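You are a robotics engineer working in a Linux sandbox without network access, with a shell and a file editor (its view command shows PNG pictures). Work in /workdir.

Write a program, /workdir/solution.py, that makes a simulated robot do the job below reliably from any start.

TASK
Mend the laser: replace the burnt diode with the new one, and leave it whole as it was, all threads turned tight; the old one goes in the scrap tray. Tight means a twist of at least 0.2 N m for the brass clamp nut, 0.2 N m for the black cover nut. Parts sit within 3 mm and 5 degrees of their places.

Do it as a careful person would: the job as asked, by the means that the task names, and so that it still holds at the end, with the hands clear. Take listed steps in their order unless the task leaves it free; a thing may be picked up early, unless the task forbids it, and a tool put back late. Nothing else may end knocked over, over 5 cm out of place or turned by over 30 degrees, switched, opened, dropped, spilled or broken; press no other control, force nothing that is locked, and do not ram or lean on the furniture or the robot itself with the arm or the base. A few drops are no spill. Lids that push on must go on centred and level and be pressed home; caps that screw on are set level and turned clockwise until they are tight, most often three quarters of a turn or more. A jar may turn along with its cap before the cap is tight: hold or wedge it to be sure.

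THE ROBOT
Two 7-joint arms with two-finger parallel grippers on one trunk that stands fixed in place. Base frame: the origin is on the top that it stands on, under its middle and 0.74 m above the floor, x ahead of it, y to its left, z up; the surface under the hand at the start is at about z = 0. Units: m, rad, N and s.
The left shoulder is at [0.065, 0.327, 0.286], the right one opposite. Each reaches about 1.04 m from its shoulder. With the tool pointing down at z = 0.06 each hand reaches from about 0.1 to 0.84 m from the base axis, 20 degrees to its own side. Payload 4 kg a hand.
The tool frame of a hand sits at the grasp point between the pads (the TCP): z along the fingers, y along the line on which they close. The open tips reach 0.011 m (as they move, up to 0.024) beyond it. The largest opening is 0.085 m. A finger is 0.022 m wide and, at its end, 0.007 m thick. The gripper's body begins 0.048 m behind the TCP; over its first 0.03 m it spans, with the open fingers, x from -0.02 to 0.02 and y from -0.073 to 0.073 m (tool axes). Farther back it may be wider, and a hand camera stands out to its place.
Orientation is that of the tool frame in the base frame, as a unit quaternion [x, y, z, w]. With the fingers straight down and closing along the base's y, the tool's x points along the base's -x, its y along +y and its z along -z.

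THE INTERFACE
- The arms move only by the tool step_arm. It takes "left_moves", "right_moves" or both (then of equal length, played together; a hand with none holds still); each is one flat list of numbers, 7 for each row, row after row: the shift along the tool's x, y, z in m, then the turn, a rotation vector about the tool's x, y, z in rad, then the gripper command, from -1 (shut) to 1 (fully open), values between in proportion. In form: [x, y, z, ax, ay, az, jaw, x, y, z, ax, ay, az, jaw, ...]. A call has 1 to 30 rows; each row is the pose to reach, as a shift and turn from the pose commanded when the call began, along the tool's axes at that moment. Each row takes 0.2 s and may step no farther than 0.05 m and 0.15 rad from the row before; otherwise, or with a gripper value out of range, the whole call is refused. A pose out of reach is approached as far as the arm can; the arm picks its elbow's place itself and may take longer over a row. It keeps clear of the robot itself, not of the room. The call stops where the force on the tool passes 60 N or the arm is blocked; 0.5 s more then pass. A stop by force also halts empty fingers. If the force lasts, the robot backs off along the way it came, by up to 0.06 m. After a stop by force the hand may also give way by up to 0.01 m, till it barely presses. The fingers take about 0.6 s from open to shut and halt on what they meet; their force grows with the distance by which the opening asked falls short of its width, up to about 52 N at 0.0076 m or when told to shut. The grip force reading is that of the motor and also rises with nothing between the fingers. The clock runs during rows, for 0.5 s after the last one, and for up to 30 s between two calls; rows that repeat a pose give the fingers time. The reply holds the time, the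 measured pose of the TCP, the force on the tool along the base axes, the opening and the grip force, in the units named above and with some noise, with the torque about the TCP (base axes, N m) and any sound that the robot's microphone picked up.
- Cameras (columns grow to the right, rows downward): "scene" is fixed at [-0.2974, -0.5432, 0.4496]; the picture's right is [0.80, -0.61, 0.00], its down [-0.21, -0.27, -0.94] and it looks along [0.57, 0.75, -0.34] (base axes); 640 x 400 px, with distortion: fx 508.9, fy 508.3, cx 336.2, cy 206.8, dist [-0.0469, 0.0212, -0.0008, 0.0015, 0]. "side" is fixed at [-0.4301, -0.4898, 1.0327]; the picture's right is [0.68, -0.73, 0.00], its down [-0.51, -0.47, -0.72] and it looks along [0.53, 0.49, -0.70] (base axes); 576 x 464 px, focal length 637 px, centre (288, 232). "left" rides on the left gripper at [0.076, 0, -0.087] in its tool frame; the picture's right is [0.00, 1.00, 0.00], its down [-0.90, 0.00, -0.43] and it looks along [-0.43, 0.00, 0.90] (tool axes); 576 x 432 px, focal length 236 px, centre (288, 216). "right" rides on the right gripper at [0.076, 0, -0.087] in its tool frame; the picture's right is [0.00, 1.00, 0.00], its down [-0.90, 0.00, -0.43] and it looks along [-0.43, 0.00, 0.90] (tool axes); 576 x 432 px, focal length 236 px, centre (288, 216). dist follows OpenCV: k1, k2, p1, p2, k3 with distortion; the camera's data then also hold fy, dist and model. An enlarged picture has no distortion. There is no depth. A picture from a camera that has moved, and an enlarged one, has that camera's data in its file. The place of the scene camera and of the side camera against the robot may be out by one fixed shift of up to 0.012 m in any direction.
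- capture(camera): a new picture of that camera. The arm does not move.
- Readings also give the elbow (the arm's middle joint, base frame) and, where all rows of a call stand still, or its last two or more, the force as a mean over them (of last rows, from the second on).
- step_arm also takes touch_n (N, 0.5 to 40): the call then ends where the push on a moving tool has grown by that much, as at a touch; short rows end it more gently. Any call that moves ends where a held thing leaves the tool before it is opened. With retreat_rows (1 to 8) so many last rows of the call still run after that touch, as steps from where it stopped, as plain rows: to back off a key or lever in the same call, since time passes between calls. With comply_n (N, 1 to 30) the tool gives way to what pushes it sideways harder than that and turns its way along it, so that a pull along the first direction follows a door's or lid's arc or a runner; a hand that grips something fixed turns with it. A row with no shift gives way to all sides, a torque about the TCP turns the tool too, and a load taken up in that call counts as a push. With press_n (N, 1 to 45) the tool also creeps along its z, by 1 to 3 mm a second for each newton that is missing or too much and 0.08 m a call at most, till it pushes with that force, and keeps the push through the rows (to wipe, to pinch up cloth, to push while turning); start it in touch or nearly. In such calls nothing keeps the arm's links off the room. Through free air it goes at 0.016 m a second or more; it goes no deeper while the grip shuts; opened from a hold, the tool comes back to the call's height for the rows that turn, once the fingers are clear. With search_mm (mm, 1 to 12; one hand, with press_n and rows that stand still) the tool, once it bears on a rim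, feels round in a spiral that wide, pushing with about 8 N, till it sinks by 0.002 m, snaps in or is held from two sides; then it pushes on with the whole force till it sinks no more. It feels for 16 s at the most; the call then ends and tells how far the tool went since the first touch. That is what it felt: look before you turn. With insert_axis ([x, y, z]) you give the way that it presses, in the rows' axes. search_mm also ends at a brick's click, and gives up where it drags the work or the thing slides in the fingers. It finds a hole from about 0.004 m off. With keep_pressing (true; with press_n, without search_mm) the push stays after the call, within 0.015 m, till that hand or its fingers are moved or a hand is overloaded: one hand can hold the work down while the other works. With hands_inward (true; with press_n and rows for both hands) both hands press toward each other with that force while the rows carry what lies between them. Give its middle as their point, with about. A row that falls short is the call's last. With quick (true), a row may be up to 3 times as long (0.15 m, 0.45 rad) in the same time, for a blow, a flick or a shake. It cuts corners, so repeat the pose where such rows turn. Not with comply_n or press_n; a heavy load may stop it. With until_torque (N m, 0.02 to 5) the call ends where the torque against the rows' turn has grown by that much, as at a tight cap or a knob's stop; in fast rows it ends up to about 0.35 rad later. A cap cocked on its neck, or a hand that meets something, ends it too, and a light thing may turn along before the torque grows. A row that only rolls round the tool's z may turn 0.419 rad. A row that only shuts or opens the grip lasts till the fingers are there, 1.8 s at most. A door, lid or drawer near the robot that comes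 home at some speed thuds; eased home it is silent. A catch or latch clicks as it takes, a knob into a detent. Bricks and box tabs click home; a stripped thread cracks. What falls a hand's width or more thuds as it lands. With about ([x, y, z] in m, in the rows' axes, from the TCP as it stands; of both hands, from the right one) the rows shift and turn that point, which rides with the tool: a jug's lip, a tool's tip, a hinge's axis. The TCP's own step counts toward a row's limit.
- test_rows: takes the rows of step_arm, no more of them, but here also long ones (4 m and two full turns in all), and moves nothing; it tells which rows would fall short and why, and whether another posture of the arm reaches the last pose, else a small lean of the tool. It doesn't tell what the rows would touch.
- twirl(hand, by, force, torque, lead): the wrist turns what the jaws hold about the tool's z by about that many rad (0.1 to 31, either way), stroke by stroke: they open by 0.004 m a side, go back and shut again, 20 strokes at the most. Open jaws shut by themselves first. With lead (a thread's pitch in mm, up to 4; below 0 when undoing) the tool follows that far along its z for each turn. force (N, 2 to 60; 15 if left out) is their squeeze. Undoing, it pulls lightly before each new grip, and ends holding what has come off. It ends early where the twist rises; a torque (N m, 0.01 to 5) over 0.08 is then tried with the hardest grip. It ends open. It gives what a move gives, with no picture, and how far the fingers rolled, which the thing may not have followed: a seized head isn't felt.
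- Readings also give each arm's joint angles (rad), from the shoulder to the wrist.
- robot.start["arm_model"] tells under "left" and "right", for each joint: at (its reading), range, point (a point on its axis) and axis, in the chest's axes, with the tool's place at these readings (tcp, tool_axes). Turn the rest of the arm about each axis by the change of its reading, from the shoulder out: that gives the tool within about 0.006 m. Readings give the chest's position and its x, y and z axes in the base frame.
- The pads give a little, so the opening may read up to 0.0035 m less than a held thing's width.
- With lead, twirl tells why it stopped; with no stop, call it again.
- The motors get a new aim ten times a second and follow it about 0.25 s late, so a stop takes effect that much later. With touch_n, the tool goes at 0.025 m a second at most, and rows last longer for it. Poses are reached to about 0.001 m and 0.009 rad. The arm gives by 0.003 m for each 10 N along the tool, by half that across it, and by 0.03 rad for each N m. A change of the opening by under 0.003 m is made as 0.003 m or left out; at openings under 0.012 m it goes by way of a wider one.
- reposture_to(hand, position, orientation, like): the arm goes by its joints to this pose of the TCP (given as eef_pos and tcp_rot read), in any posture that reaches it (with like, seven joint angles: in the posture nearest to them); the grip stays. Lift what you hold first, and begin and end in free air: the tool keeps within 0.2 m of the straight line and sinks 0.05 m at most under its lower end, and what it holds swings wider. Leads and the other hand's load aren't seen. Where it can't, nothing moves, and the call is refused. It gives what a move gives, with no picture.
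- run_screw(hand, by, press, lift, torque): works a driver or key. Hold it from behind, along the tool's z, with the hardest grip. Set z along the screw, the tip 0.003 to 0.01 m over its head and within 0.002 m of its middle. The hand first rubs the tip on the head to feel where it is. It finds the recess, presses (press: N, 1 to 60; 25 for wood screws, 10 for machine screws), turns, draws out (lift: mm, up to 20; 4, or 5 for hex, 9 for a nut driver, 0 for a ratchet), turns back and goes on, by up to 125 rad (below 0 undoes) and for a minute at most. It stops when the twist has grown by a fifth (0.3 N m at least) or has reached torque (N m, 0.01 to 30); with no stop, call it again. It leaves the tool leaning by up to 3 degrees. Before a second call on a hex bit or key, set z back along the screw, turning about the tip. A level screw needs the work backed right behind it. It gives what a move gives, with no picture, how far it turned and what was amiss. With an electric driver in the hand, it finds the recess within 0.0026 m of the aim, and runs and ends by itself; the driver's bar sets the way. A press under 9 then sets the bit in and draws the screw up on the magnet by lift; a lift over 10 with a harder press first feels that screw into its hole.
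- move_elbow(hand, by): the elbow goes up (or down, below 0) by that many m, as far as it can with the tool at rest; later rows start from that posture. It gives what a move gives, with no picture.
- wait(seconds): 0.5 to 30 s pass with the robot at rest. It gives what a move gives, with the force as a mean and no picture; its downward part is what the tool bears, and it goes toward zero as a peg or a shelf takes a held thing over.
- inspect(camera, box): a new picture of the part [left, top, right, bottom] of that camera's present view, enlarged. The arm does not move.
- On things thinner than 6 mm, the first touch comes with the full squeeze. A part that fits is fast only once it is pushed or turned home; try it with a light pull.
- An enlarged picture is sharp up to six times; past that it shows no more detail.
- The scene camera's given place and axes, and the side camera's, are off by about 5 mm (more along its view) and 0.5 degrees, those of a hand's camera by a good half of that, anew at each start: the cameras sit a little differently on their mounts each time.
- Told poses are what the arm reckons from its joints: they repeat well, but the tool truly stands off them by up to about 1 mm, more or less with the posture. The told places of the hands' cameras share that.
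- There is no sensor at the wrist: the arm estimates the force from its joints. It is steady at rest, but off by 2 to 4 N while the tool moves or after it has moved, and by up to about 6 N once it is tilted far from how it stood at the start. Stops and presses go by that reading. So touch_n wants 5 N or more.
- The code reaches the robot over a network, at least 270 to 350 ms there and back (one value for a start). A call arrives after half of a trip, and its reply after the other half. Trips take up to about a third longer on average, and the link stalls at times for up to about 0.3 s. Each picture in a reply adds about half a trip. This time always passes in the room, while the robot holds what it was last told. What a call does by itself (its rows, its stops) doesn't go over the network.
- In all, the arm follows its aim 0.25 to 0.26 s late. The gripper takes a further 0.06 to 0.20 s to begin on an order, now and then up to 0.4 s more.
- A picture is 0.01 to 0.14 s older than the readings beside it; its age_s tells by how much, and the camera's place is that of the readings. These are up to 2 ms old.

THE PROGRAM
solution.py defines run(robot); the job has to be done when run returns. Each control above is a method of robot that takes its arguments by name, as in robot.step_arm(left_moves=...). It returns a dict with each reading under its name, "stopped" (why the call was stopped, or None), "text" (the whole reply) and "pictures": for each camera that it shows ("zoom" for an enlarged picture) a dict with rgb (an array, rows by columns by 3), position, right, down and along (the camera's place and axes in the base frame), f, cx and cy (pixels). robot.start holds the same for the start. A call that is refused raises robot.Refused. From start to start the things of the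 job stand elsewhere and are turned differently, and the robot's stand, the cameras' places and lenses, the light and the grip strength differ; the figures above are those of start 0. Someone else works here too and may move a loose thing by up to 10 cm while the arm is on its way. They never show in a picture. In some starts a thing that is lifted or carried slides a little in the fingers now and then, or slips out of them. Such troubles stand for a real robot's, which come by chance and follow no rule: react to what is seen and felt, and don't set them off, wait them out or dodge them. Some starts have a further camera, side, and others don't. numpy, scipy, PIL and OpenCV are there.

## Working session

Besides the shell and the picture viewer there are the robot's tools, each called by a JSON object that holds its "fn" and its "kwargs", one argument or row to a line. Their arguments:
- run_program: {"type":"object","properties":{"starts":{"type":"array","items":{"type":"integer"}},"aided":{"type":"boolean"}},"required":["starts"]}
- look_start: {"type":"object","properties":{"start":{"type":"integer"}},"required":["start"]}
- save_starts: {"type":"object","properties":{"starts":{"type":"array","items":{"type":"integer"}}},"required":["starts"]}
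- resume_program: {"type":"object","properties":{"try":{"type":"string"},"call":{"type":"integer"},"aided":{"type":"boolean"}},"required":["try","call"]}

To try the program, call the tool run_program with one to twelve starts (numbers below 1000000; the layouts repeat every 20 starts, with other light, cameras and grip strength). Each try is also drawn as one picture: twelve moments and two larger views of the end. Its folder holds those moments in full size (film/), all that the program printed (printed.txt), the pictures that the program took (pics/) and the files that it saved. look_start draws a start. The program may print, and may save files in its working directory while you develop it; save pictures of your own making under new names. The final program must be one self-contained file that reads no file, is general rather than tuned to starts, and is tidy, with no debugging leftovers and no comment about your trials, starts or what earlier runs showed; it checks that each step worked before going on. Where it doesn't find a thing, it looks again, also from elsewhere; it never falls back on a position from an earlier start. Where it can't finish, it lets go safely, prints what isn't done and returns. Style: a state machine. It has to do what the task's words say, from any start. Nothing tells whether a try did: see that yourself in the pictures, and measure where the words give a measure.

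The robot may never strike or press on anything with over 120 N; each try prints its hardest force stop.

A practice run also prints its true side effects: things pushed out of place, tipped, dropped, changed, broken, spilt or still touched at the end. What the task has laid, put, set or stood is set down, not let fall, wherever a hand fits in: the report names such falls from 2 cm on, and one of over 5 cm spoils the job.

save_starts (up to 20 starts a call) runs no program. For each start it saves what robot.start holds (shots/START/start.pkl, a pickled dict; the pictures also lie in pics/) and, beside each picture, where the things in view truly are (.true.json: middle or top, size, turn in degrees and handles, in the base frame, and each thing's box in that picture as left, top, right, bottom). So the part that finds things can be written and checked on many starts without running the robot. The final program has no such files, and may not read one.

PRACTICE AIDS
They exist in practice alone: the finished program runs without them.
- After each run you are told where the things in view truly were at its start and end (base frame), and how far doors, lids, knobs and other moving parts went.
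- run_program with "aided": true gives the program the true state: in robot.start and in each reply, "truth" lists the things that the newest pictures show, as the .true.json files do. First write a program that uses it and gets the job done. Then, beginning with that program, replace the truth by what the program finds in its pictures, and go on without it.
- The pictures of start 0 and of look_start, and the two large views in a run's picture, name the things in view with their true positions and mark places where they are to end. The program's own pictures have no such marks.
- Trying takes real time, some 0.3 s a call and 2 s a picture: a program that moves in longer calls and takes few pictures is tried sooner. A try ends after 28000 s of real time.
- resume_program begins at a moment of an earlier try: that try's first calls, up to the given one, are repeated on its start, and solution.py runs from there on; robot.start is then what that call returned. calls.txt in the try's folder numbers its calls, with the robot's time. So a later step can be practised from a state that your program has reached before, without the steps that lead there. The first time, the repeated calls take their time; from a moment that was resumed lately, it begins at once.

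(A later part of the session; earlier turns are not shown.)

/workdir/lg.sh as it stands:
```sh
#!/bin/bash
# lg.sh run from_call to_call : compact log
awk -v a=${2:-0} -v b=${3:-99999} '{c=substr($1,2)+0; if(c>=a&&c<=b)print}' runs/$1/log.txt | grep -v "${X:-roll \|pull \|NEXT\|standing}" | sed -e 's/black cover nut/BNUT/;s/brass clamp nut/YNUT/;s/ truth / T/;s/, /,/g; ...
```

{"fn": "run_program", "kwargs": {
  "starts": [212,213,214,215,216,217,218,219,207,206,203,202],
  "aided": true
}}

```text
start 212: the program ran to its end; ended at 1615 s after 911 calls; force stops 0; side effects: none; picture: runs/033_start212/film.png
truly, at the start (base frame, m): diode middle [0.23, 0.03, 0.008], turned 50.0 degrees; red laser cover middle [0.31, 0.17, 0.07], turned -90.0 degrees; black cover nut middle [0.31, 0.238, 0.11], turned -90.0 degrees; black cover nut middle [0.31, 0.102, 0.11], turned -90.0 degrees; scrap tray top [0.254, -0.212, 0.004], turned 87.0 degrees; laser leaflet middle [0.557, 0.275, 0.133], turned -87.0 degrees; diode keeper middle [0.4, -0.065, 0.01], turned -90.0 degrees; scrap tray middle [0.254, -0.212, 0.013], turned -93.0 degrees
truly, at the end (base frame, m): diode middle [0.327, 0.187, 0.042], turned -90.0 degrees; red laser cover middle [0.31, 0.17, 0.069], turned -90.0 degrees; black cover nut middle [0.31, 0.238, 0.11], turned -95.0 degrees; black cover nut middle [0.31, 0.102, 0.11], turned -91.0 degrees; burnt diode middle [0.262, -0.208, 0.012], turned 31.0 degrees; scrap tray top [0.254, -0.211, 0.004], turned 87.0 degrees; diode keeper middle [0.4, -0.065, 0.01], turned -90.0 degrees; laser leaflet middle [0.557, 0.275, 0.133], turned -87.0 degrees; scrap tray middle [0.254, -0.211, 0.013], turned -93.0 degrees
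the laser is mended
time 1615.2 calls 911 pics 74 cpu 25

start 213: the program ran to its end; ended at 2328 s after 1395 calls; force stops 0; side effects: none; picture: runs/033_start213/film.png
truly, at the start (base frame, m): diode middle [0.279, -0.046, 0.012], turned 140.0 degrees; red laser cover middle [0.21, 0.17, 0.07], turned -90.0 degrees; black cover nut middle [0.21, 0.238, 0.11], turned -90.0 degrees; black cover nut middle [0.21, 0.102, 0.11], turned -90.0 degrees; scrap tray top [0.225, -0.184, 0.004], turned 95.0 degrees; laser leaflet middle [0.458, 0.222, 0.133], turned -75.0 degrees; diode keeper middle [0.215, -0.026, 0.01], turned -109.0 degrees; scrap tray middle [0.225, -0.184, 0.013], turned -85.0 degrees
truly, at the end (base frame, m): diode middle [0.228, 0.186, 0.042], turned -90.0 degrees; red laser cover middle [0.209, 0.171, 0.069], turned -90.0 degrees; black cover nut middle [0.21, 0.238, 0.11], turned -115.0 degrees; black cover nut middle [0.21, 0.102, 0.11], turned -100.0 degrees; burnt diode middle [0.231, -0.179, 0.012], turned 42.0 degrees; scrap tray top [0.225, -0.184, 0.004], turned 95.0 degrees; diode keeper middle [0.215, -0.026, 0.01], turned -109.0 degrees; laser leaflet middle [0.458, 0.222, 0.133], turned -75.0 degrees; scrap tray middle [0.225, -0.184, 0.013], turned -85.0 degrees
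park: the clamp bar cannot be set down here
check: the black cover nut does not sit right
the laser is mended
time 2328.1 calls 1395 pics 105 cpu 45

start 214: the program ran to its end; ended at 1551 s after 906 calls; force stops 0; side effects: none; picture: runs/033_start214/film.png
truly, at the start (base frame, m): diode middle [0.295, -0.025, 0.008], turned -23.0 degrees; red laser cover middle [0.26, 0.12, 0.07], turned -90.0 degrees; black cover nut middle [0.26, 0.188, 0.11], turned -90.0 degrees; black cover nut middle [0.26, 0.052, 0.11], turned -90.0 degrees; scrap tray top [0.116, -0.112, 0.004], turned 83.0 degrees; laser leaflet middle [0.503, 0.192, 0.133], turned -97.0 degrees; diode keeper middle [0.35, -0.115, 0.01], turned -90.0 degrees
truly, at the end (base frame, m): diode middle [0.277, 0.137, 0.042], turned -90.0 degrees; red laser cover middle [0.261, 0.12, 0.07], turned -90.0 degrees; black cover nut middle [0.26, 0.188, 0.11], turned -90.0 degrees; black cover nut middle [0.26, 0.052, 0.11], turned -83.0 degrees; burnt diode middle [0.119, -0.103, 0.012], turned 76.0 degrees; scrap tray top [0.116, -0.112, 0.004], turned 83.0 degrees; laser leaflet middle [0.503, 0.192, 0.133], turned -97.0 degrees; diode keeper middle [0.35, -0.115, 0.01], turned -90.0 degrees; scrap tray middle [0.116, -0.112, 0.013], turned -97.0 degrees
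the laser is mended
time 1550.8 calls 906 pics 74 cpu 25

start 215: the program ran to its end; ended at 1656 s after 967 calls; force stops 0; side effects: none; picture: runs/033_start215/film.png
truly, at the start (base frame, m): diode middle [0.312, -0.171, 0.008], turned 138.0 degrees; red laser cover middle [0.26, 0.12, 0.07], turned -90.0 degrees; black cover nut middle [0.26, 0.188, 0.11], turned -90.0 degrees; black cover nut middle [0.26, 0.052, 0.11], turned -90.0 degrees; scrap tray top [0.18, -0.152, 0.004], turned 74.0 degrees; laser leaflet middle [0.475, 0.213, 0.133], turned -84.0 degrees; diode keeper middle [0.36, -0.124, 0.01], turned -118.0 degrees; scrap tray middle [0.18, -0.152, 0.013], turned -106.0 degrees
truly, at the end (base frame, m): diode middle [0.278, 0.136, 0.042], turned -90.0 degrees; red laser cover middle [0.26, 0.12, 0.069], turned -90.0 degrees; black cover nut middle [0.26, 0.188, 0.11], turned -97.0 degrees; black cover nut middle [0.26, 0.052, 0.11], turned -99.0 degrees; burnt diode middle [0.191, -0.149, 0.012], turned 56.0 degrees; scrap tray top [0.18, -0.152, 0.004], turned 74.0 degrees; laser leaflet middle [0.475, 0.213, 0.133], turned -84.0 degrees; diode keeper middle [0.36, -0.124, 0.01], turned -118.0 degrees; scrap tray middle [0.18, -0.152, 0.013], turned -106.0 degrees
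the laser is mended
time 1655.5 calls 967 pics 75 cpu 27

start 216: the program ran to its end; ended at 1629 s after 909 calls; force stops 0; side effects: none; picture: runs/033_start216/film.png
truly, at the start (base frame, m): diode middle [0.421, -0.012, 0.008], turned 121.0 degrees; red laser cover middle [0.31, 0.07, 0.07], turned -90.0 degrees; black cover nut middle [0.31, 0.138, 0.11], turned -90.0 degrees; black cover nut middle [0.31, 0.002, 0.11], turned -90.0 degrees; scrap tray top [0.177, -0.185, 0.004], turned 77.0 degrees; laser leaflet middle [0.601, 0.003, 0.133], turned -90.0 degrees; diode keeper middle [0.4, -0.165, 0.01], turned -90.0 degrees; scrap tray middle [0.177, -0.185, 0.013], turned -103.0 degrees
truly, at the end (base frame, m): diode middle [0.327, 0.086, 0.042], turned -90.0 degrees; red laser cover middle [0.31, 0.07, 0.07], turned -90.0 degrees; black cover nut middle [0.31, 0.138, 0.11], turned 171.0 degrees; black cover nut middle [0.31, 0.002, 0.11], turned -96.0 degrees; burnt diode middle [0.186, -0.183, 0.012], turned 51.0 degrees; scrap tray top [0.177, -0.185, 0.004], turned 77.0 degrees; diode keeper middle [0.4, -0.165, 0.01], turned -90.0 degrees; laser leaflet middle [0.601, 0.003, 0.133], turned -90.0 degrees; scrap tray middle [0.177, -0.185, 0.013], turned -103.0 degrees
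lift: the clamp bar is not in the fingers
the laser is mended
time 1628.6 calls 909 pics 88 cpu 36

start 217: the program ran to its end; ended at 1556 s after 916 calls; force stops 0; side effects: none; picture: runs/033_start217/film.png
truly, at the start (base frame, m): diode middle [0.362, 0.107, 0.008], turned -151.0 degrees; red laser cover middle [0.26, 0.22, 0.07], turned -90.0 degrees; black cover nut middle [0.26, 0.288, 0.11], turned -90.0 degrees; black cover nut middle [0.26, 0.152, 0.11], turned -90.0 degrees; scrap tray top [0.203, 0.033, 0.004], turned -31.0 degrees; diode keeper middle [0.35, -0.015, 0.01], turned -90.0 degrees; laser leaflet middle [0.525, 0.278, 0.133], turned -90.0 degrees; scrap tray middle [0.203, 0.033, 0.013], turned 149.0 degrees
truly, at the end (base frame, m): diode middle [0.278, 0.236, 0.042], turned -90.0 degrees; red laser cover middle [0.26, 0.22, 0.07], turned -90.0 degrees; black cover nut middle [0.26, 0.288, 0.11], turned 177.0 degrees; black cover nut middle [0.26, 0.152, 0.11], turned -119.0 degrees; burnt diode middle [0.207, 0.041, 0.012], turned 68.0 degrees; scrap tray top [0.203, 0.033, 0.004], turned -31.0 degrees; scrap tray middle [0.203, 0.033, 0.013], turned 149.0 degrees; diode keeper middle [0.35, -0.015, 0.01], turned -90.0 degrees; laser leaflet middle [0.525, 0.278, 0.133], turned -90.0 degrees
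lift: the black cover nut is not in the fingers
the laser is mended
time 1556.0 calls 916 pics 83 cpu 31

start 218: the program ran to its end; ended at 2262 s after 1418 calls; force stops 0; side effects: none; picture: runs/033_start218/film.png
truly, at the start (base frame, m): diode middle [0.455, 0.026, 0.008], turned 136.0 degrees; red laser cover middle [0.31, 0.17, 0.07], turned -90.0 degrees; black cover nut middle [0.31, 0.238, 0.11], turned -90.0 degrees; black cover nut middle [0.31, 0.102, 0.11], turned -90.0 degrees; scrap tray top [0.189, -0.13, 0.004], turned 106.0 degrees; diode keeper middle [0.4, -0.065, 0.01], turned -90.0 degrees; laser leaflet middle [0.619, 0.17, 0.133], turned -90.0 degrees; scrap tray middle [0.189, -0.13, 0.013], turned -74.0 degrees
truly, at the end (base frame, m): diode middle [0.328, 0.187, 0.042], turned -91.0 degrees; red laser cover middle [0.311, 0.171, 0.069], turned -90.0 degrees; black cover nut middle [0.31, 0.238, 0.11], turned -93.0 degrees; black cover nut middle [0.31, 0.102, 0.11], turned -96.0 degrees; burnt diode middle [0.189, -0.122, 0.012], turned 57.0 degrees; scrap tray top [0.189, -0.129, 0.004], turned 106.0 degrees; diode keeper middle [0.4, -0.065, 0.01], turned -90.0 degrees; laser leaflet middle [0.619, 0.17, 0.133], turned -90.0 degrees; scrap tray middle [0.189, -0.129, 0.013], turned -74.0 degrees
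fit: the new diode needs another grip
fit: the clamp bar does not go home
fit: the clamp bar does not go home
fit: the clamp bar does not go home
the laser is mended
time 2261.7 calls 1418 pics 122 cpu 37

start 219: the program ran to its end; ended at 1265 s after 716 calls; force stops 0; side effects: none; picture: runs/033_start219/film.png
truly, at the start (base frame, m): diode middle [0.255, -0.06, 0.008], turned 157.0 degrees; red laser cover middle [0.26, 0.17, 0.07], turned -90.0 degrees; black cover nut middle [0.26, 0.238, 0.11], turned -90.0 degrees; black cover nut middle [0.26, 0.102, 0.11], turned -90.0 degrees; scrap tray top [0.092, -0.163, 0.004], turned 128.0 degrees; laser leaflet middle [0.503, 0.238, 0.133], turned -75.0 degrees; diode keeper middle [0.35, -0.065, 0.01], turned -90.0 degrees
truly, at the end (base frame, m): diode middle [0.278, 0.186, 0.042], turned -90.0 degrees; green clamp bar middle [0.32, -0.164, 0.005], turned 180.0 degrees; copper heat shield middle [0.475, -0.35, 0.042], turned -75.0 degrees; red laser cover middle [0.325, -0.33, 0.056], turned -90.0 degrees; brass clamp nut middle [0.255, -0.136, 0.008], turned -134.0 degrees; black cover nut middle [0.39, -0.201, 0.008], turned -44.0 degrees; black cover nut middle [0.389, -0.145, 0.008], turned -45.0 degrees; burnt diode middle [0.095, -0.154, 0.012], turned 79.0 degrees; scrap tray top [0.092, -0.163, 0.004], turned 128.0 degrees; laser leaflet middle [0.503, 0.238, 0.133], turned -75.0 degrees; diode keeper middle [0.35, -0.065, 0.01], turned -90.0 degrees
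lift: the burnt diode is not in the fingers
fit: stopped in row 9 (right hand): the held thing left the tool; the commanded pose is now the measured one
fit: something is in the way of the new diode
grasp: the new diode is out of reach
grasp: the new diode is out of reach
grasp: the new diode is out of reach
grasp: the new diode is out of reach
grasp: the new diode is out of reach
grasp: the new diode is out of reach
grasp: the new diode is out of reach
grasp: the new diode is out of reach
grasp: the new diode is out of reach
grasp: the new diode is out of reach
grasp: the new diode is out of reach
grasp: the new diode is out of reach
grasp: the new diode is out of reach
not done: put on the new diode
not done: put on the clamp bar
not done: put on the brass clamp nut
not done: put on the heat shield
not done: put on the red cover
not done: put on the black cover nut
not done: put on the black cover nut
time 1265.3 calls 716 pics 174 cpu 139

start 207: the program ran to its end; ended at 1648 s after 955 calls; force stops 0; side effects: none; picture: runs/033_start207/film.png
truly, at the start (base frame, m): diode middle [0.339, 0.15, 0.008], turned 71.0 degrees; red laser cover middle [0.21, 0.22, 0.07], turned -90.0 degrees; black cover nut middle [0.21, 0.288, 0.11], turned -90.0 degrees; black cover nut middle [0.21, 0.152, 0.11], turned -90.0 degrees; scrap tray top [0.162, -0.032, 0.004], turned 71.0 degrees; laser leaflet middle [0.49, 0.122, 0.133], turned -94.0 degrees; diode keeper middle [0.3, -0.015, 0.01], turned -90.0 degrees; scrap tray middle [0.162, -0.032, 0.013], turned -109.0 degrees
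truly, at the end (base frame, m): diode middle [0.228, 0.236, 0.042], turned -90.0 degrees; red laser cover middle [0.21, 0.22, 0.07], turned -90.0 degrees; black cover nut middle [0.21, 0.288, 0.11], turned -24.0 degrees; black cover nut middle [0.21, 0.152, 0.11], turned -91.0 degrees; burnt diode middle [0.165, -0.022, 0.012], turned 72.0 degrees; scrap tray top [0.162, -0.032, 0.004], turned 71.0 degrees; scrap tray middle [0.162, -0.032, 0.013], turned -109.0 degrees; laser leaflet middle [0.49, 0.122, 0.133], turned -94.0 degrees; diode keeper middle [0.3, -0.015, 0.01], turned -90.0 degrees
grasp: the clamp bar is no longer there
the laser is mended
time 1647.5 calls 955 pics 89 cpu 33

start 206: the program ran to its end; ended at 1577 s after 935 calls; force stops 0; side effects: none; picture: runs/033_start206/film.png
truly, at the start (base frame, m): diode middle [0.065, 0.146, 0.008], turned -81.0 degrees; red laser cover middle [0.16, 0.12, 0.07], turned -90.0 degrees; black cover nut middle [0.16, 0.188, 0.11], turned -90.0 degrees; black cover nut middle [0.16, 0.052, 0.11], turned -90.0 degrees; scrap tray top [0.085, -0.163, 0.004], turned 100.0 degrees; laser leaflet middle [0.435, 0.177, 0.133], turned -86.0 degrees; diode keeper middle [0.25, -0.115, 0.01], turned -90.0 degrees
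truly, at the end (base frame, m): diode middle [0.177, 0.136, 0.043], turned -91.0 degrees; red laser cover middle [0.16, 0.12, 0.069], turned -90.0 degrees; black cover nut middle [0.16, 0.188, 0.11], turned -91.0 degrees; black cover nut middle [0.16, 0.052, 0.11], turned 177.0 degrees; burnt diode middle [0.087, -0.154, 0.012], turned 83.0 degrees; scrap tray top [0.085, -0.163, 0.004], turned 100.0 degrees; diode keeper middle [0.25, -0.115, 0.01], turned -90.0 degrees; laser leaflet middle [0.435, 0.177, 0.133], turned -86.0 degrees; scrap tray middle [0.085, -0.163, 0.013], turned -80.0 degrees
the laser is mended
time 1576.8 calls 935 pics 80 cpu 26

start 203: the program ran to its end; ended at 1934 s after 1252 calls; force stops 0; side effects: none; picture: runs/033_start203/film.png
truly, at the start (base frame, m): diode middle [0.147, -0.071, 0.008], turned 54.0 degrees; red laser cover middle [0.16, 0.17, 0.07], turned -90.0 degrees; black cover nut middle [0.16, 0.238, 0.11], turned -90.0 degrees; black cover nut middle [0.16, 0.102, 0.11], turned -90.0 degrees; scrap tray top [0.036, -0.196, 0.004], turned 121.0 degrees; laser leaflet middle [0.367, 0.288, 0.133], turned -90.0 degrees; diode keeper middle [0.25, -0.065, 0.01], turned -90.0 degrees
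truly, at the end (base frame, m): diode middle [0.178, 0.187, 0.042], turned -90.0 degrees; red laser cover middle [0.16, 0.17, 0.07], turned -90.0 degrees; black cover nut middle [0.16, 0.238, 0.11], turned -91.0 degrees; black cover nut middle [0.16, 0.102, 0.11], turned -91.0 degrees; burnt diode middle [0.033, -0.189, 0.012], turned 100.0 degrees; scrap tray top [0.036, -0.196, 0.004], turned 121.0 degrees; laser leaflet middle [0.367, 0.288, 0.133], turned -90.0 degrees; diode keeper middle [0.25, -0.065, 0.01], turned -90.0 degrees; scrap tray middle [0.036, -0.196, 0.013], turned -59.0 degrees
lift: the clamp bar is not in the fingers
grasp: the new diode is no longer there
the laser is mended
time 1933.5 calls 1252 pics 95 cpu 42

start 202: the program ran to its end; ended at 1190 s after 775 calls; force stops 0; side effects: none; picture: runs/033_start202/film.png
truly, at the start (base frame, m): diode middle [0.347, 0.018, 0.008], turned 178.0 degrees; red laser cover middle [0.21, 0.22, 0.07], turned -90.0 degrees; black cover nut middle [0.21, 0.288, 0.11], turned -90.0 degrees; black cover nut middle [0.21, 0.152, 0.11], turned -90.0 degrees; scrap tray top [0.149, 0.021, 0.004], turned 50.0 degrees; diode keeper middle [0.308, -0.042, 0.01], turned -78.0 degrees; laser leaflet middle [0.495, 0.235, 0.133], turned -91.0 degrees; scrap tray middle [0.149, 0.021, 0.013], turned -130.0 degrees
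truly, at the end (base frame, m): diode middle [0.347, 0.018, 0.008], turned 178.0 degrees; red laser cover middle [0.21, 0.22, 0.07], turned -90.0 degrees; black cover nut middle [0.21, 0.288, 0.11], turned -90.0 degrees; black cover nut middle [0.316, -0.125, 0.008], turned -135.0 degrees; scrap tray top [0.149, 0.021, 0.004], turned 50.0 degrees; laser leaflet middle [0.495, 0.235, 0.133], turned -91.0 degrees; scrap tray middle [0.149, 0.021, 0.013], turned -130.0 degrees
lift: the black cover nut is stuck
grasp: the black cover nut has moved
grasp: the black cover nut is not in the fingers
lift: the black cover nut is stuck
lift: the black cover nut is not in the fingers
grasp: the black cover nut is not in the fingers
lift: the black cover nut is stuck
grasp: the black cover nut has moved
find: the black cover nut is nowhere to be seen
grasp: the black cover nut has moved
grasp: the black cover nut has moved
grasp: the black cover nut has moved
grasp: the black cover nut has moved
grasp: the black cover nut has moved
grasp: the black cover nut has moved
grasp: the black cover nut has moved
grasp: the black cover nut has moved
grasp: the black cover nut has moved
grasp: the black cover nut has moved
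grasp: the black cover nut has moved
not done: take off the black cover nut
not done: take off the red cover
not done: take off the heat shield
not done: take off the brass clamp nut
not done: take off the clamp bar
not done: scrap the burnt diode
not done: put on the new diode
not done: put on the clamp bar
not done: put on the brass clamp nut
not done: put on the heat shield
not done: put on the red cover
not done: put on the black cover nut
not done: put on the black cover nut
time 1189.4 calls 775 pics 279 cpu 254
```

```bash
cd /workdir; n=$(grep -m1 "is stuck" runs/033_start202/log.txt | cut -c2-4); X="NEXT\|locate.*None" C=200 ./lg.sh 033_start202 $((n-22)) $((n+75)) | head -70
```

```text
[19 33]   laser (215.0,219.3,0.0|t0.0) mount [ 0.7561 -0.0001 -2.6379] [-0.0872  0.0408  0.0986] 0.64 T[0.21,0.22,0.07] -90.0 0
[19 33] SURVEY  (206.0,218.6,210.2|y-170.0 t179.8) w 0.0852
[22 40]   see#8 scrap tray (155.3,20.7,-0.2|y50.4 t0.6)  [1.0] T[0.149,0.021,0.013] -130.0 0
[23 40]   see#9 new diode (353.6,17.6,7.4|y-91.9 t0.2)  [0.8] T[0.347,0.018,0.008] 178.0 0
[25 48] FIND BNUT (439.3,-271.0,360.0|y-30.1 t179.9) w 0.0852
[28 54]   see#11 BNUT (209.9,147.4,103.1|t0.2) off(-5.1,-3.9,0.1|t0.2) [0.93] T[0.21,0.152,0.11] -90.0 0
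[28 54] GRASP BNUT (214.8,151.6,192.9|y-89.8 t179.8) w 0.0852
[28 54]   standing (209.9,147.3,103.0|t0.0) moved [-0.0054 -0.1139 -0.123 ] [0.93]
[29 54]   grip (209.9,147.3,131.5|y-90.0 t180.0) lean -0 w 0.0256 o 0.0350 mountable True put 0.00 0.1s
[33 59]   see#12 BNUT (210.0,147.0,102.9|t0.4) off(-5.0,-4.3,-0.1|t0.4) [0.9] T[0.21,0.152,0.11] -90.0 0
[33 59]   standing (210.0,147.0,103.0|t0.0) moved [-0.0025 -0.0183  0.1343] [0.9]
[37 66] LIFT BNUT (210.0,147.1,131.7|y-89.8 t179.8) w 0.026
[38 68]     stop row 5 the force on the tool changed by as much as was asked; [0.21,0.1472,0.1326] w 0.026 [-0.1,-1.6,1.0] [-0.08,0.33,0.01]
[38 68] PRINT lift: the BNUT is stuck
[40 71]     stop row 3 the force on the tool changed by as much as was asked; [0.2101,0.147,0.1326] w 0.026 [-1.2,0.0,-0.1] [0.02,0.1,0.1]
[42 74] FIND BNUT (210.3,146.8,165.2|y-89.8 t179.7) w 0.0348
[50 76]   locate#[14] BNUT (209.2,147.5,104.2|t0.8) up [0.01 0.01 1.  ] mid [209.2 147.4 111.7] max 0.96 0.7s T[0.21,0.152,0.11] -90.0 0
[56 88]   locate#[19,20] BNUT (211.7,151.6,111.8|y0.2 t8.4) up [0.14 0.05 0.99] mid [210.7 151.2 119.2] max 0.95 2.0s T[0.21,0.152,0.11] -90.0 0
[56 88] GRASP BNUT (209.3,147.5,193.8|y-10.2 t179.7) w 0.0348
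[56 88]   standing (212.5,151.9,113.6|y-0.1 t10.6) moved [0.7962 0.3831 1.8421] [0.55,0.56]
[57 88]   grip (210.7,151.7,141.1|y-171.3 t180.0) lean -0 w 0.0256 o 0.0346 mountable False put 0.05 4.8s
[61 104]   see#21 BNUT (205.8,151.5,103.7|y-0.2 t1.3) off(-9.2,0.1,0.7|y-0.2 t1.3) [0.44,0.22,0.95] T[0.21,0.152,0.11] -90.0 0
[61 104]   standing (205.1,151.4,103.0|y-0.2 t0.0) moved [-0.7055 -0.0658 -0.7223] [0.95]
[61 104] PRINT grasp: the BNUT has moved
[63 107] FIND BNUT (210.9,151.5,171.4|y-171.3 t179.9) w 0.0348
[71 110]   locate#[23] BNUT (209.4,147.6,103.9|t0.9) up [0.01 0.01 1.  ] mid [209.3 147.5 111.4] max 0.97 0.7s T[0.21,0.152,0.11] -90.0 0
[77 122]   locate#[28,29] BNUT (210.0,152.8,111.5|t6.6) up [0.01 0.11 0.99] mid [210.  151.9 118.9] max 0.93 1.8s T[0.21,0.152,0.11] -90.0 0
[77 122] GRASP BNUT (209.3,147.7,194.3|y-10.2 t179.7) w 0.0348
[77 122]   standing (209.8,154.3,113.8|t8.4) moved [-0.216   1.5749  2.3284] [0.69,0.66]
[78 122]   grip (209.8,152.9,141.3|y-89.0 t180.0) lean -0 w 0.0256 o 0.0346 mountable False put 0.05 5.6s
[82 136]   see#30 BNUT (210.7,153.2,111.0|t6.7) off(-4.3,1.9,8.0|t6.7) [0.75,0.23,0.77] T[0.21,0.152,0.11] -90.0 0
[82 136]   standing (210.9,152.8,110.6|t6.6) moved [ 0.1925 -0.4265 -0.4118] [0.59,0.58]
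[88 146] PRINT grasp: the BNUT is not in the fingers
[90 148]     stop row 3 the held thing left the tool; the commanded pose is no [0.2146,0.1499,0.1572] w 0.0 [-1.5,0.1,-0.5] [-0.17,-0.06,-0.08]
[90 148] FIND BNUT (214.6,149.9,157.2|y-89.6 t179.6) w 0.0
[98 151]   locate#[32] BNUT (209.1,147.7,103.8|t0.7) up [0.   0.01 1.  ] mid [209.1 147.6 111.3] max 0.95 0.7s T[0.21,0.152,0.11] -90.0 0
[104 163]   locate#[37,38] BNUT (209.2,148.1,104.4|t1.3) up [0.   0.02 1.  ] mid [209.2 148.  111.9] max 0.96 2.0s T[0.21,0.152,0.11] -90.0 0
[104 163] GRASP BNUT (208.9,147.9,193.8|y-10.0 t179.8) w 0.0
[104 163]   standing (209.8,148.0,103.0|t0.0) moved [ 0.6447 -0.1287 -1.4286] [0.18]
[105 163]   grip (209.8,148.0,131.5|y-135.0 t180.0) lean -0 w 0.0256 o 0.0350 mountable True put 0.00 0.1s
[109 173]   see#39 BNUT (206.6,148.8,103.3|t0.3) off(-8.4,-2.5,0.3|t0.3) [0.83] T[0.21,0.152,0.11] -90.0 0
[109 173]   standing (206.4,148.6,103.0|t0.0) moved [-0.1865 -0.178  -0.3473] [0.83]
```

```bash
cd /workdir && n=$(grep -m1 "PRINT fit: stopped" runs/033_start219/log.txt | cut -c2-4); X="NEXT\|locate.*None" C=200 ./lg.sh 033_start219 $((n-5)) $((n+95)) | head -44
```

```text
[428 804] LIFT new diode (250.5,-57.8,28.6|y157.0 t154.9) w 0.0161
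[429 806] FIT new diode (249.9,-57.4,49.0|y157.0 t155.0) w 0.0161
[430 809]     stop row 9 the held thing left the tool; the commanded pose is no [0.2589,0.0082,0.1633] w 0.0 [0.6,1.3,0.9] [-0.29,0.17,-0.09]
[430 809] PRINT fit: stopped in row 9 (right hand): the held thing left the tool; the commanded pose is now the measured one
[432 811] FIND new diode (259.0,8.0,164.5|y-171.7 t155.3) w 0.0
[440 816]   locate#[53] new diode (271.6,-9.5,12.2|y-3.9 t92.1) up [-0.03 -1.   -0.04] mid [271.6  -9.5  12.2] max 0.8 1.3s T[0.273,-0.006,0.025] -134.0 90
[446 830]   locate#[57,58] new diode (272.7,-5.6,26.2|y71.9 t91.8) up [ 0.01 -1.   -0.03] mid [272.7  -5.6  26.2] max 0.74 3.0s T[0.273,-0.006,0.025] -134.0 90
[446 830] GRASP new diode (271.6,-9.4,161.0|y-9.8 t179.9) w 0.0
[446 830]   standing (272.5,-5.8,26.0|y21.6 t91.5) moved [-0.1866 -0.1983 -0.2831] [0.67,0.66]
[447 830]   grip (265.9,8.5,40.6|y-65.3 t145.0) lean -35 w 0.0156 o 0.0246 mountable False put 0.27 12.0s
[451 855]   see#59 new diode (273.1,-6.9,23.9|y23.2 t90.5)  [0.94] T[0.273,-0.006,0.025] -134.0 90
[451 855]   standing (272.5,-5.7,25.0|y-172.3 t90.0) moved [-0.5583  1.1614  1.0622] [0.8,0.8]
[455 862] LIFT new diode (265.7,8.7,40.3|y-65.1 t145.1) w 0.0161
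[456 864] PARK new diode (265.4,8.7,79.6|y-65.1 t145.2) w 0.0161
[460 873]   held#60 new diode change(-0.3,1.0,4.6|t2.9) vs nominal(0.3,-0.8,-5.2|t154.7) [0.77,0.77,0.77,0.84,0.84,0.84,0.86,0.93] w 0.0161
[469 884]   sink -2.8 lateral [0.1608 0.4322] [1.4,0.5,1.8]
[471 888]   set_down (585.0,-100.0,0.0|y-90.0 t0.0) True sure False tool (584.1,-114.7,61.3|y-89.6 t129.5) place (585.3,-99.5,5.3|y-0.1 t180.0) q [-0.272,1.035,-0.386,1.55,-0.785,0.833,2.243]
[471 888] FIND new diode (584.1,-114.7,61.3|y-89.6 t129.5) w 0.0245
[481 903]   locate#[66] new diode (589.2,-100.7,3.5|y2.6 t5.3) up [-0.02  0.09  1.  ] mid [ 589.2 -100.7    3.5] max 0.82 1.3s T[0.588,-0.101,0.008] -89.0 15
[488 921]   locate#[67,68] new diode (589.2,-100.4,7.1|y4.0 t3.2) up [-0.02  0.05  1.  ] mid [ 589.2 -100.4    7.1] max 0.88 3.0s T[0.588,-0.101,0.008] -89.0 15
[488 921] GRASP new diode (589.2,-100.6,159.2|y80.1 t179.8) w 0.0245
[488 921]   standing (589.5,-100.3,7.9|y5.0 t0.0) moved [0.292  0.017  0.8556] [0.58]
[489 921]   grip (589.9,-105.1,28.9|y-85.0 t155.0) lean 25 w 0.0156 o 0.0240 mountable True put 0.13 0.2s
[494 941]   see#69 new diode (588.5,-100.9,7.5|y1.1 t0.1)  [0.94] T[0.588,-0.101,0.008] -89.0 15
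[494 941]   standing (588.5,-100.9,7.9|y1.1 t0.0) moved [0.0087 0.0595 0.4748] [0.92]
[499 948] LIFT new diode (588.4,-105.7,28.9|y-88.8 t154.8) w 0.0155
[500 951] FIT new diode (588.1,-105.7,68.7|y-88.7 t154.9) w 0.0152
[503 958]   held#70 new diode change(0.4,-0.1,0.7|t0.9) vs nominal(0.4,-0.0,0.3|t0.9) [0.91] w 0.0152
[505 963]     stop row 16 the held thing left the tool; the commanded pose is n [0.2781,0.1817,0.0879] w 0.0 [0.1,2.1,-0.9] [-0.28,0.01,-0.12]
[505 963] PRINT fit: something is in the way of the new diode
[507 967] FIND new diode (278.3,181.6,165.4|y-89.9 t154.6) w 0.0
[515 970]   locate#[72] new diode (278.3,186.9,41.8|y-0.1 t5.5) up [-0.   0.1  1. ] mid [278.3 186.9  41.8] max 0.91 1.3s T[0.278,0.186,0.042] -90.0 15
[521 983]   locate#[77,78] new diode (278.5,186.6,41.2|y0.2 t1.4) up [-0.   -0.02  1.  ] mid [278.5 186.6  41.2] max 0.93 3.2s T[0.278,0.186,0.042] -90.0 15
[521 983] GRASP new diode (278.2,186.7,159.8|y-9.8 t179.8) w 0.0
[521 983]   standing (277.5,186.9,42.0|y-1.6 t0.0) moved [-1.0253  0.3142  0.7838] [0.84]
[521 983] PRINT grasp: the new diode is out of reach
[523 989] FIND new diode (277.9,187.6,165.2|y-9.9 t179.7) w 0.0
```

```bash
cd /workdir && for r in runs/03[013]_start*; do grep "  laser " $r/log.txt | sed -e 's/^\[[0-9 ]*\] *laser//;s/truth//;s/ -90.0 0//' | awk -v r=${r:5} '{print r, $0}'; done | cut -c1-150; n=$(grep -m1 "FIT clamp bar" runs/033_start218/log.txt | cut -c2-4); X="roll \|pull \|NEXT\|standing\|grip\|GRASP\|FIND\|LIFT\|held#.*change(-\?0.[01]" C=150 ./lg.sh 033_start218 $((n-22)) $((n+480)) | head -64
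```

```text
030_start21  (210.1,170.3,0.0|y0.0 t0.0) mount [ 0.9045 -0.0337 -4.9518] [-0.3388 -0.1967  0.0908] 0.95  [0.21, 0.17, 0.07]
030_start23  (160.0,170.2,0.0|y-0.1 t0.0) mount [1.6464 0.6847 2.3587] [-0.0183  0.1243 -0.0659] 0.92  [0.16, 0.17, 0.07]
030_start24  (159.7,170.1,0.0|y0.1 t0.0) mount [-2.0588 -2.7611  0.0249] [-0.1484  0.2736  0.2166] 0.92  [0.16, 0.17, 0.07]
030_start26  (160.7,119.7,0.0|y-0.1 t0.0) mount [ 2.2398  1.8363 -0.5216] [-0.4465  0.2512  0.1564] 0.88  [0.16, 0.12, 0.07]
030_start27  (209.6,220.2,0.0|y0.1 t0.0) mount [-0.1294 -1.2248 -5.1671] [-0.0756  0.1023  0.0805] 0.92  [0.21, 0.22, 0.07]
030_start31  (309.8,170.2,0.0|y0.1 t0.0) mount [-0.1592 -2.0028 -4.1992] [-0.2956  0.0492 -0.387 ] 0.9  [0.31, 0.17, 0.07]
030_start32  (310.2,169.8,0.0|y-0.0 t0.0) mount [ 0.6246  0.0203 -7.4319] [-0.4013  0.1898  0.1233] 0.88  [0.31, 0.17, 0.07]
030_start33  (210.3,169.9,0.0|y0.1 t0.0) mount [-5.1976  2.4275 -1.9404] [-0.2687  0.1699 -0.1124] 0.94  [0.21, 0.17, 0.07]
030_start35  (260.6,119.1,0.0|y-0.1 t0.0) mount [-1.9819  2.0299 -6.6845] [0.0798 0.1574 0.1383] 0.92  [0.26, 0.12, 0.07]
030_start36  (309.9,70.1,0.0|y0.0 t0.0) mount [1.8643 0.0426 6.878 ] [-0.2301  0.2506  0.1159] 0.92  [0.31, 0.07, 0.07]
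030_start37  (260.2,219.9,0.0|y-0.0 t0.0) mount [ 1.4523  0.5299 -3.1488] [ 0.1859 -0.0138  0.1682] 0.94  [0.26, 0.22, 0.07]
030_start38  (309.7,170.0,0.0|y-0.1 t0.0) mount [ 0.5976  1.9211 -0.9501] [-0.0982  0.0798  0.2125] 0.92  [0.31, 0.17, 0.07]
031_start40  (208.9,120.0,0.0|y0.0 t0.0) mount [ 1.4245  0.3818 -0.6666] [-0.1936  0.0814  0.0638] 0.94  [0.21, 0.12, 0.07]
031_start41  (209.7,169.8,0.0|y0.0 t0.0) mount [ 0.4443 -1.1073 -2.8514] [-0.1382 -0.123   0.3375] 0.92  [0.21, 0.17, 0.07]
031_start42  (209.5,220.0,0.0|y0.0 t0.0) mount [-2.2652 -0.6343  2.475 ] [-0.2776 -0.0361 -0.0678] 0.92  [0.21, 0.22, 0.07]
031_start43  (159.5,169.8,0.0|y0.1 t0.0) mount [-1.1812 -1.0859 -1.6065] [ 0.1013 -0.3171 -0.0424] 0.94  [0.16, 0.17, 0.07]
031_start45  (259.6,119.8,0.0|y0.0 t0.0) mount [-1.1759 -1.9814 -1.1432] [ 0.0028  0.3127 -0.1407] 0.94  [0.26, 0.12, 0.07]
031_start46  (160.6,120.3,0.0|y-0.1 t0.0) mount [ 2.3015  0.4677 -3.2293] [-0.3313 -0.0371  0.0617] 0.93  [0.16, 0.12, 0.07]
031_start47  (210.2,220.1,0.0|y-0.1 t0.0) mount [ 1.1276  0.4644 -6.6686] [-0.168   0.0192  0.1469] 0.92  [0.21, 0.22, 0.07]
031_start48  (210.0,170.1,0.0|y-0.1 t0.0) mount [-0.1184  1.8355  3.6354] [0.1164 0.0082 0.1296] 0.9  [0.21, 0.17, 0.07]
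031_start49  (310.1,169.5,0.0|y-0.1 t0.0) mount [ 1.5831 -2.4832 -3.8373] [-0.2756  0.4323  0.1855] 0.97  [0.31, 0.17, 0.07]
031_start50  (259.3,119.9,0.0|y0.1 t0.0) mount [-0.3443 -2.321  -0.8947] [-0.5484  0.0092  0.0322] 0.91  [0.26, 0.12, 0.07]
031_start54  (259.2,120.5,0.0|y0.0 t0.0) mount [ 2.5122 -0.1292 -1.7646] [-0.0599  0.079   0.0132] 0.92  [0.26, 0.12, 0.07]
031_start59  (260.0,170.2,0.0|y0.0 t0.0) mount [ 0.2302 -1.7153  0.1027] [-0.0899 -0.0644  0.3824] 0.89  [0.26, 0.17, 0.07]
033_start202  (215.0,219.3,0.0|y0.0 t0.0) mount [ 0.7561 -0.0001 -2.6379] [-0.0872  0.0408  0.0986] 0.64  [0.21, 0.22, 0.07]
033_start203  (159.9,170.1,0.0|y-0.0 t0.0) mount [ 0.1095 -1.1762 -0.6951] [-0.2638 -0.2317 -0.0871] 0.93  [0.16, 0.17, 0.07]
033_start206  (160.7,121.0,0.0|y-0.0 t0.0) mount [-0.0522  0.4869 -0.8443] [ 0.1395 -0.2683  0.0652] 0.88  [0.16, 0.12, 0.07]
033_start207  (210.3,219.9,0.0|y-0.1 t0.0) mount [-1.0591  2.1713 -7.7934] [-0.1395 -0.2159  0.007 ] 0.93  [0.21, 0.22, 0.07]
033_start212  (309.6,170.1,0.0|y0.1 t0.0) mount [0.8119 0.419  4.182 ] [-0.2422  0.075   0.1002] 0.92  [0.31, 0.17, 0.07]
033_start213  (209.3,170.5,0.0|y-0.0 t0.0) mount [-0.9862  2.5547 -3.3581] [-0.3972  0.3382  0.0681] 0.93  [0.21, 0.17, 0.07]
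033_start214  (260.0,120.3,0.0|y0.1 t0.0) mount [ 0.0588  2.291  -0.5947] [-0.1404 -0.1138  0.3384] 0.95  [0.26, 0.12, 0.07]
033_start215  (260.2,120.5,0.0|y-0.0 t0.0) mount [-2.0434 -1.8887  3.5401] [ 0.0024 -0.1005 -0.0542] 0.88  [0.26, 0.12, 0.07]
033_start216  (309.8,69.1,0.0|y-0.1 t0.0) mount [ 0.6623  0.1516 -0.9225] [0.2569 0.1263 0.1611] 0.91  [0.31, 0.07, 0.07]
033_start217  (260.3,220.9,0.0|y0.1 t0.0) mount [-0.8834 -0.9513 -2.3009] [-0.5776  0.1429  0.1138] 0.86  [0.26, 0.22, 0.07]
033_start218  (310.2,170.1,0.0|y-0.1 t0.0) mount [-1.1304  4.4348 -6.8579] [-0.2164 -0.1261 -0.2914] 0.92  [0.31, 0.17, 0.07]
033_start219  (259.8,170.5,0.0|y0.1 t0.0) mount [2.0756 1.6475 0.6427] [ 0.1147 -0.2912  0.0694] 0.95  [0.26, 0.17, 0.07]
[539 951]   sink 0.2 lateral [0.4125 0.463 ] [-1.4,-2.8,4.4]
[541 954] CHECK new diode (327.9,183.3,98.7|y-90.9 t159.4) w 0.0244
[542 954]   see#55 new diode (328.0,187.1,43.9|y-1.1 t1.1) off(0.8,1.3,1.9|y-0.7 t1.1) [0.92] T[0.328,0.187,0.042] -91.0 15
[545 959]   see#56 clamp bar (301.3,-116.7,-0.3|y-90.1 t1.1)  [0.95] T[0.301,-0.12,0.005] -180.0 0
[550 965]   see#57 clamp bar (301.0,-116.7,-0.7|y-90.0 t0.4)  [0.98] T[0.301,-0.12,0.005] -180.0 0
[558 978] FIT clamp bar (301.3,-106.6,54.8|y-90.0 t179.8) w 0.0161
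[560 982]   held#58 clamp bar change(-0.2,-0.4,2.5|y-0.1 t2.1) vs nominal(-0.4,-0.4,2.8|y-0.1 t2.1) [1.0] w 0.0161
[579 1006]   sink 8.9 lateral [-0.218   0.1176] [-4.8,-3.3,1.3]
[601 1030]   sink 3.0 lateral [0.3248 0.0304] [-2.4,-1.2,0.3]
[610 1040]   sink 20.4 lateral [-0.2071  0.6188] [-0.9,-0.5,2.5]
[620 1051]   sink 18.7 lateral [-0.7923 -0.6914] [-3.5,-4.7,3.7]
[644 1077]   sink 2.9 lateral [-0.7568  0.3996] [-2.8,-2.5,2.7]
[667 1103]   sink 2.2 lateral [-1.2959 -0.0972] [-1.5,-0.2,1.1]
[668 1104] PRINT fit: the clamp bar does not go home
[669 1106] PARK clamp bar (287.8,186.7,98.2|y-0.3 t178.0) w 0.0161
[680 1123]   sink 0.2 lateral [-0.0341  0.388 ] [-1.7,-2.3,3.2]
[682 1126]   set_down (300.0,-125.0,0.0|y-90.0 t0.0) True sure True tool (300.1,-112.1,60.3|y-90.0 t179.3) place (300.0,-121.4,2.1|y-90.1 t2.3) q [0.1
[685 1128]   see#66 clamp bar (301.0,-121.4,0.8|y-89.3 t2.1)  [0.79] T[0.301,-0.125,0.005] -180.0 0
[690 1134]   see#67 clamp bar (300.8,-122.1,-0.5|y-90.0 t0.3)  [0.98] T[0.301,-0.125,0.005] -180.0 0
[696 1144] FIT clamp bar (300.9,-112.2,55.3|y-89.8 t180.0) w 0.0161
[716 1171]   sink 8.2 lateral [-0.0415  0.1298] [-2.6,-0.6,0.8]
[729 1185]   sink 20.4 lateral [0.5321 0.5637] [-0.9,-1.9,1.8]
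[742 1199]   sink 19.3 lateral [-0.8682  0.0773] [-5.7,-3.1,0.6]
[762 1221]   sink 3.2 lateral [ 0.1256 -0.4753] [1.4,-0.3,-0.3]
[783 1244]   sink 2.3 lateral [-0.629   0.3535] [-2.1,-3.4,2.8]
[805 1269]   sink 2.3 lateral [-0.2126 -0.0458] [-1.3,-2.0,2.8]
[806 1271] PRINT fit: the clamp bar does not go home
[807 1272] PARK clamp bar (287.9,186.7,97.8|y-0.1 t177.2) w 0.0161
[818 1289]   sink 0.3 lateral [-0.1316  0.6922] [-3.1,-1.8,-0.2]
[820 1292]   set_down (295.0,-120.0,0.0|y-90.0 t0.0) True sure True tool (295.5,-106.1,61.0|y-89.8 t178.8) place (295.0,-116.1,2.2|y-90.0 t3.0) q [0.1
[823 1295]   see#76 clamp bar (295.8,-116.2,1.1|y-89.2 t2.7)  [0.79] T[0.295,-0.12,0.005] -180.0 0
[828 1300]   see#77 clamp bar (295.2,-116.9,-0.6|y-90.0 t0.4)  [0.99] T[0.295,-0.12,0.005] -180.0 0
[833 1309] FIT clamp bar (295.3,-107.1,55.1|y-90.0 t179.6) w 0.0161
[853 1336]   sink 8.9 lateral [-0.4308  0.1563] [-3.3,-3.6,0.3]
[877 1363]   sink 3.2 lateral [0.0852 0.0241] [-1.9,-3.2,1.1]
[885 1372]   sink 20.6 lateral [-0.149  0.045] [-2.8,-1.0,2.9]
[894 1381]   sink 19.3 lateral [-0.3036 -0.5585] [-2.8,-4.5,1.9]
[914 1403]   sink 3.5 lateral [-0.437   0.3092] [-6.2,-0.8,2.0]
[930 1421]   sink 9.0 lateral [-0.2728  0.092 ] [-3.2,-2.5,-0.1]
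[931 1423] PRINT fit: the clamp bar does not go home
[932 1424] PARK clamp bar (288.3,186.4,97.7|y-0.3 t178.5) w 0.0156
[936 1432]   held#85 clamp bar change(1.4,-0.1,0.8|y-0.7 t5.6) vs nominal(1.7,-0.6,3.6|y-0.7 t4.1) [0.68,0.43,0.71,0.86,0.53,0.86,0.86,0.55] w 0.0156
[945 1445]   sink -0.2 lateral [0.2627 0.1106] [-1.2,-1.4,6.7]
[947 1448]   set_down (300.0,-125.0,0.0|y-90.0 t0.0) True sure True tool (300.2,-114.8,58.3|y-89.8 t171.4) place (300.4,-121.6,2.2|y-90.4 t3.3) q [-0.
[950 1451]   see#86 clamp bar (300.8,-121.4,1.1|y-90.1 t2.8)  [0.87] T[0.301,-0.125,0.005] -180.0 0
[955 1456]   see#87 clamp bar (300.7,-122.0,-0.5|y-89.9 t0.4)  [0.98] T[0.301,-0.125,0.005] -180.0 0
[960 1465] FIT clamp bar (300.7,-112.1,54.9|y-89.8 t179.7) w 0.0161
[984 1497]   sink 2.1 lateral [ 0.2458 -0.0228] [-1.9,-2.6,0.7]
[986 1500] CHECK clamp bar (289.5,186.4,111.2|y0.2 t179.5) w 0.0229
[987 1500]   see#90 clamp bar (299.6,186.4,50.0|t0.0) off(0.3,0.2,0.0|y0.2 t0.0) [0.95] T[0.302,0.187,0.054] -90.0 1
[990 1506]   see#91 YNUT (371.0,-144.2,-1.6|y-90.0 t1.1)  [0.94] T[0.371,-0.144,0.008] -46.0 0
[995 1512]   see#92 YNUT (370.8,-143.8,0.2|y-90.0 t0.4)  [0.94] T[0.371,-0.144,0.008] -46.0 0
[1000 1520] FIT YNUT (371.1,-144.0,48.5|y-90.0 t179.8) w 0.0252
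[1002 1525]   held#93 YNUT change(-0.2,-0.4,2.5|t1.5) vs nominal(-0.2,-0.4,2.2|t1.5) [0.99] w 0.0252
[1014 1541]   sink 2.0 lateral [-0.5836  0.2327] [-2.9,-2.5,2.3]
[1014 1541] TIGHTEN YNUT (299.0,187.1,93.5|y-100.1 t177.9) w 0.0252
```

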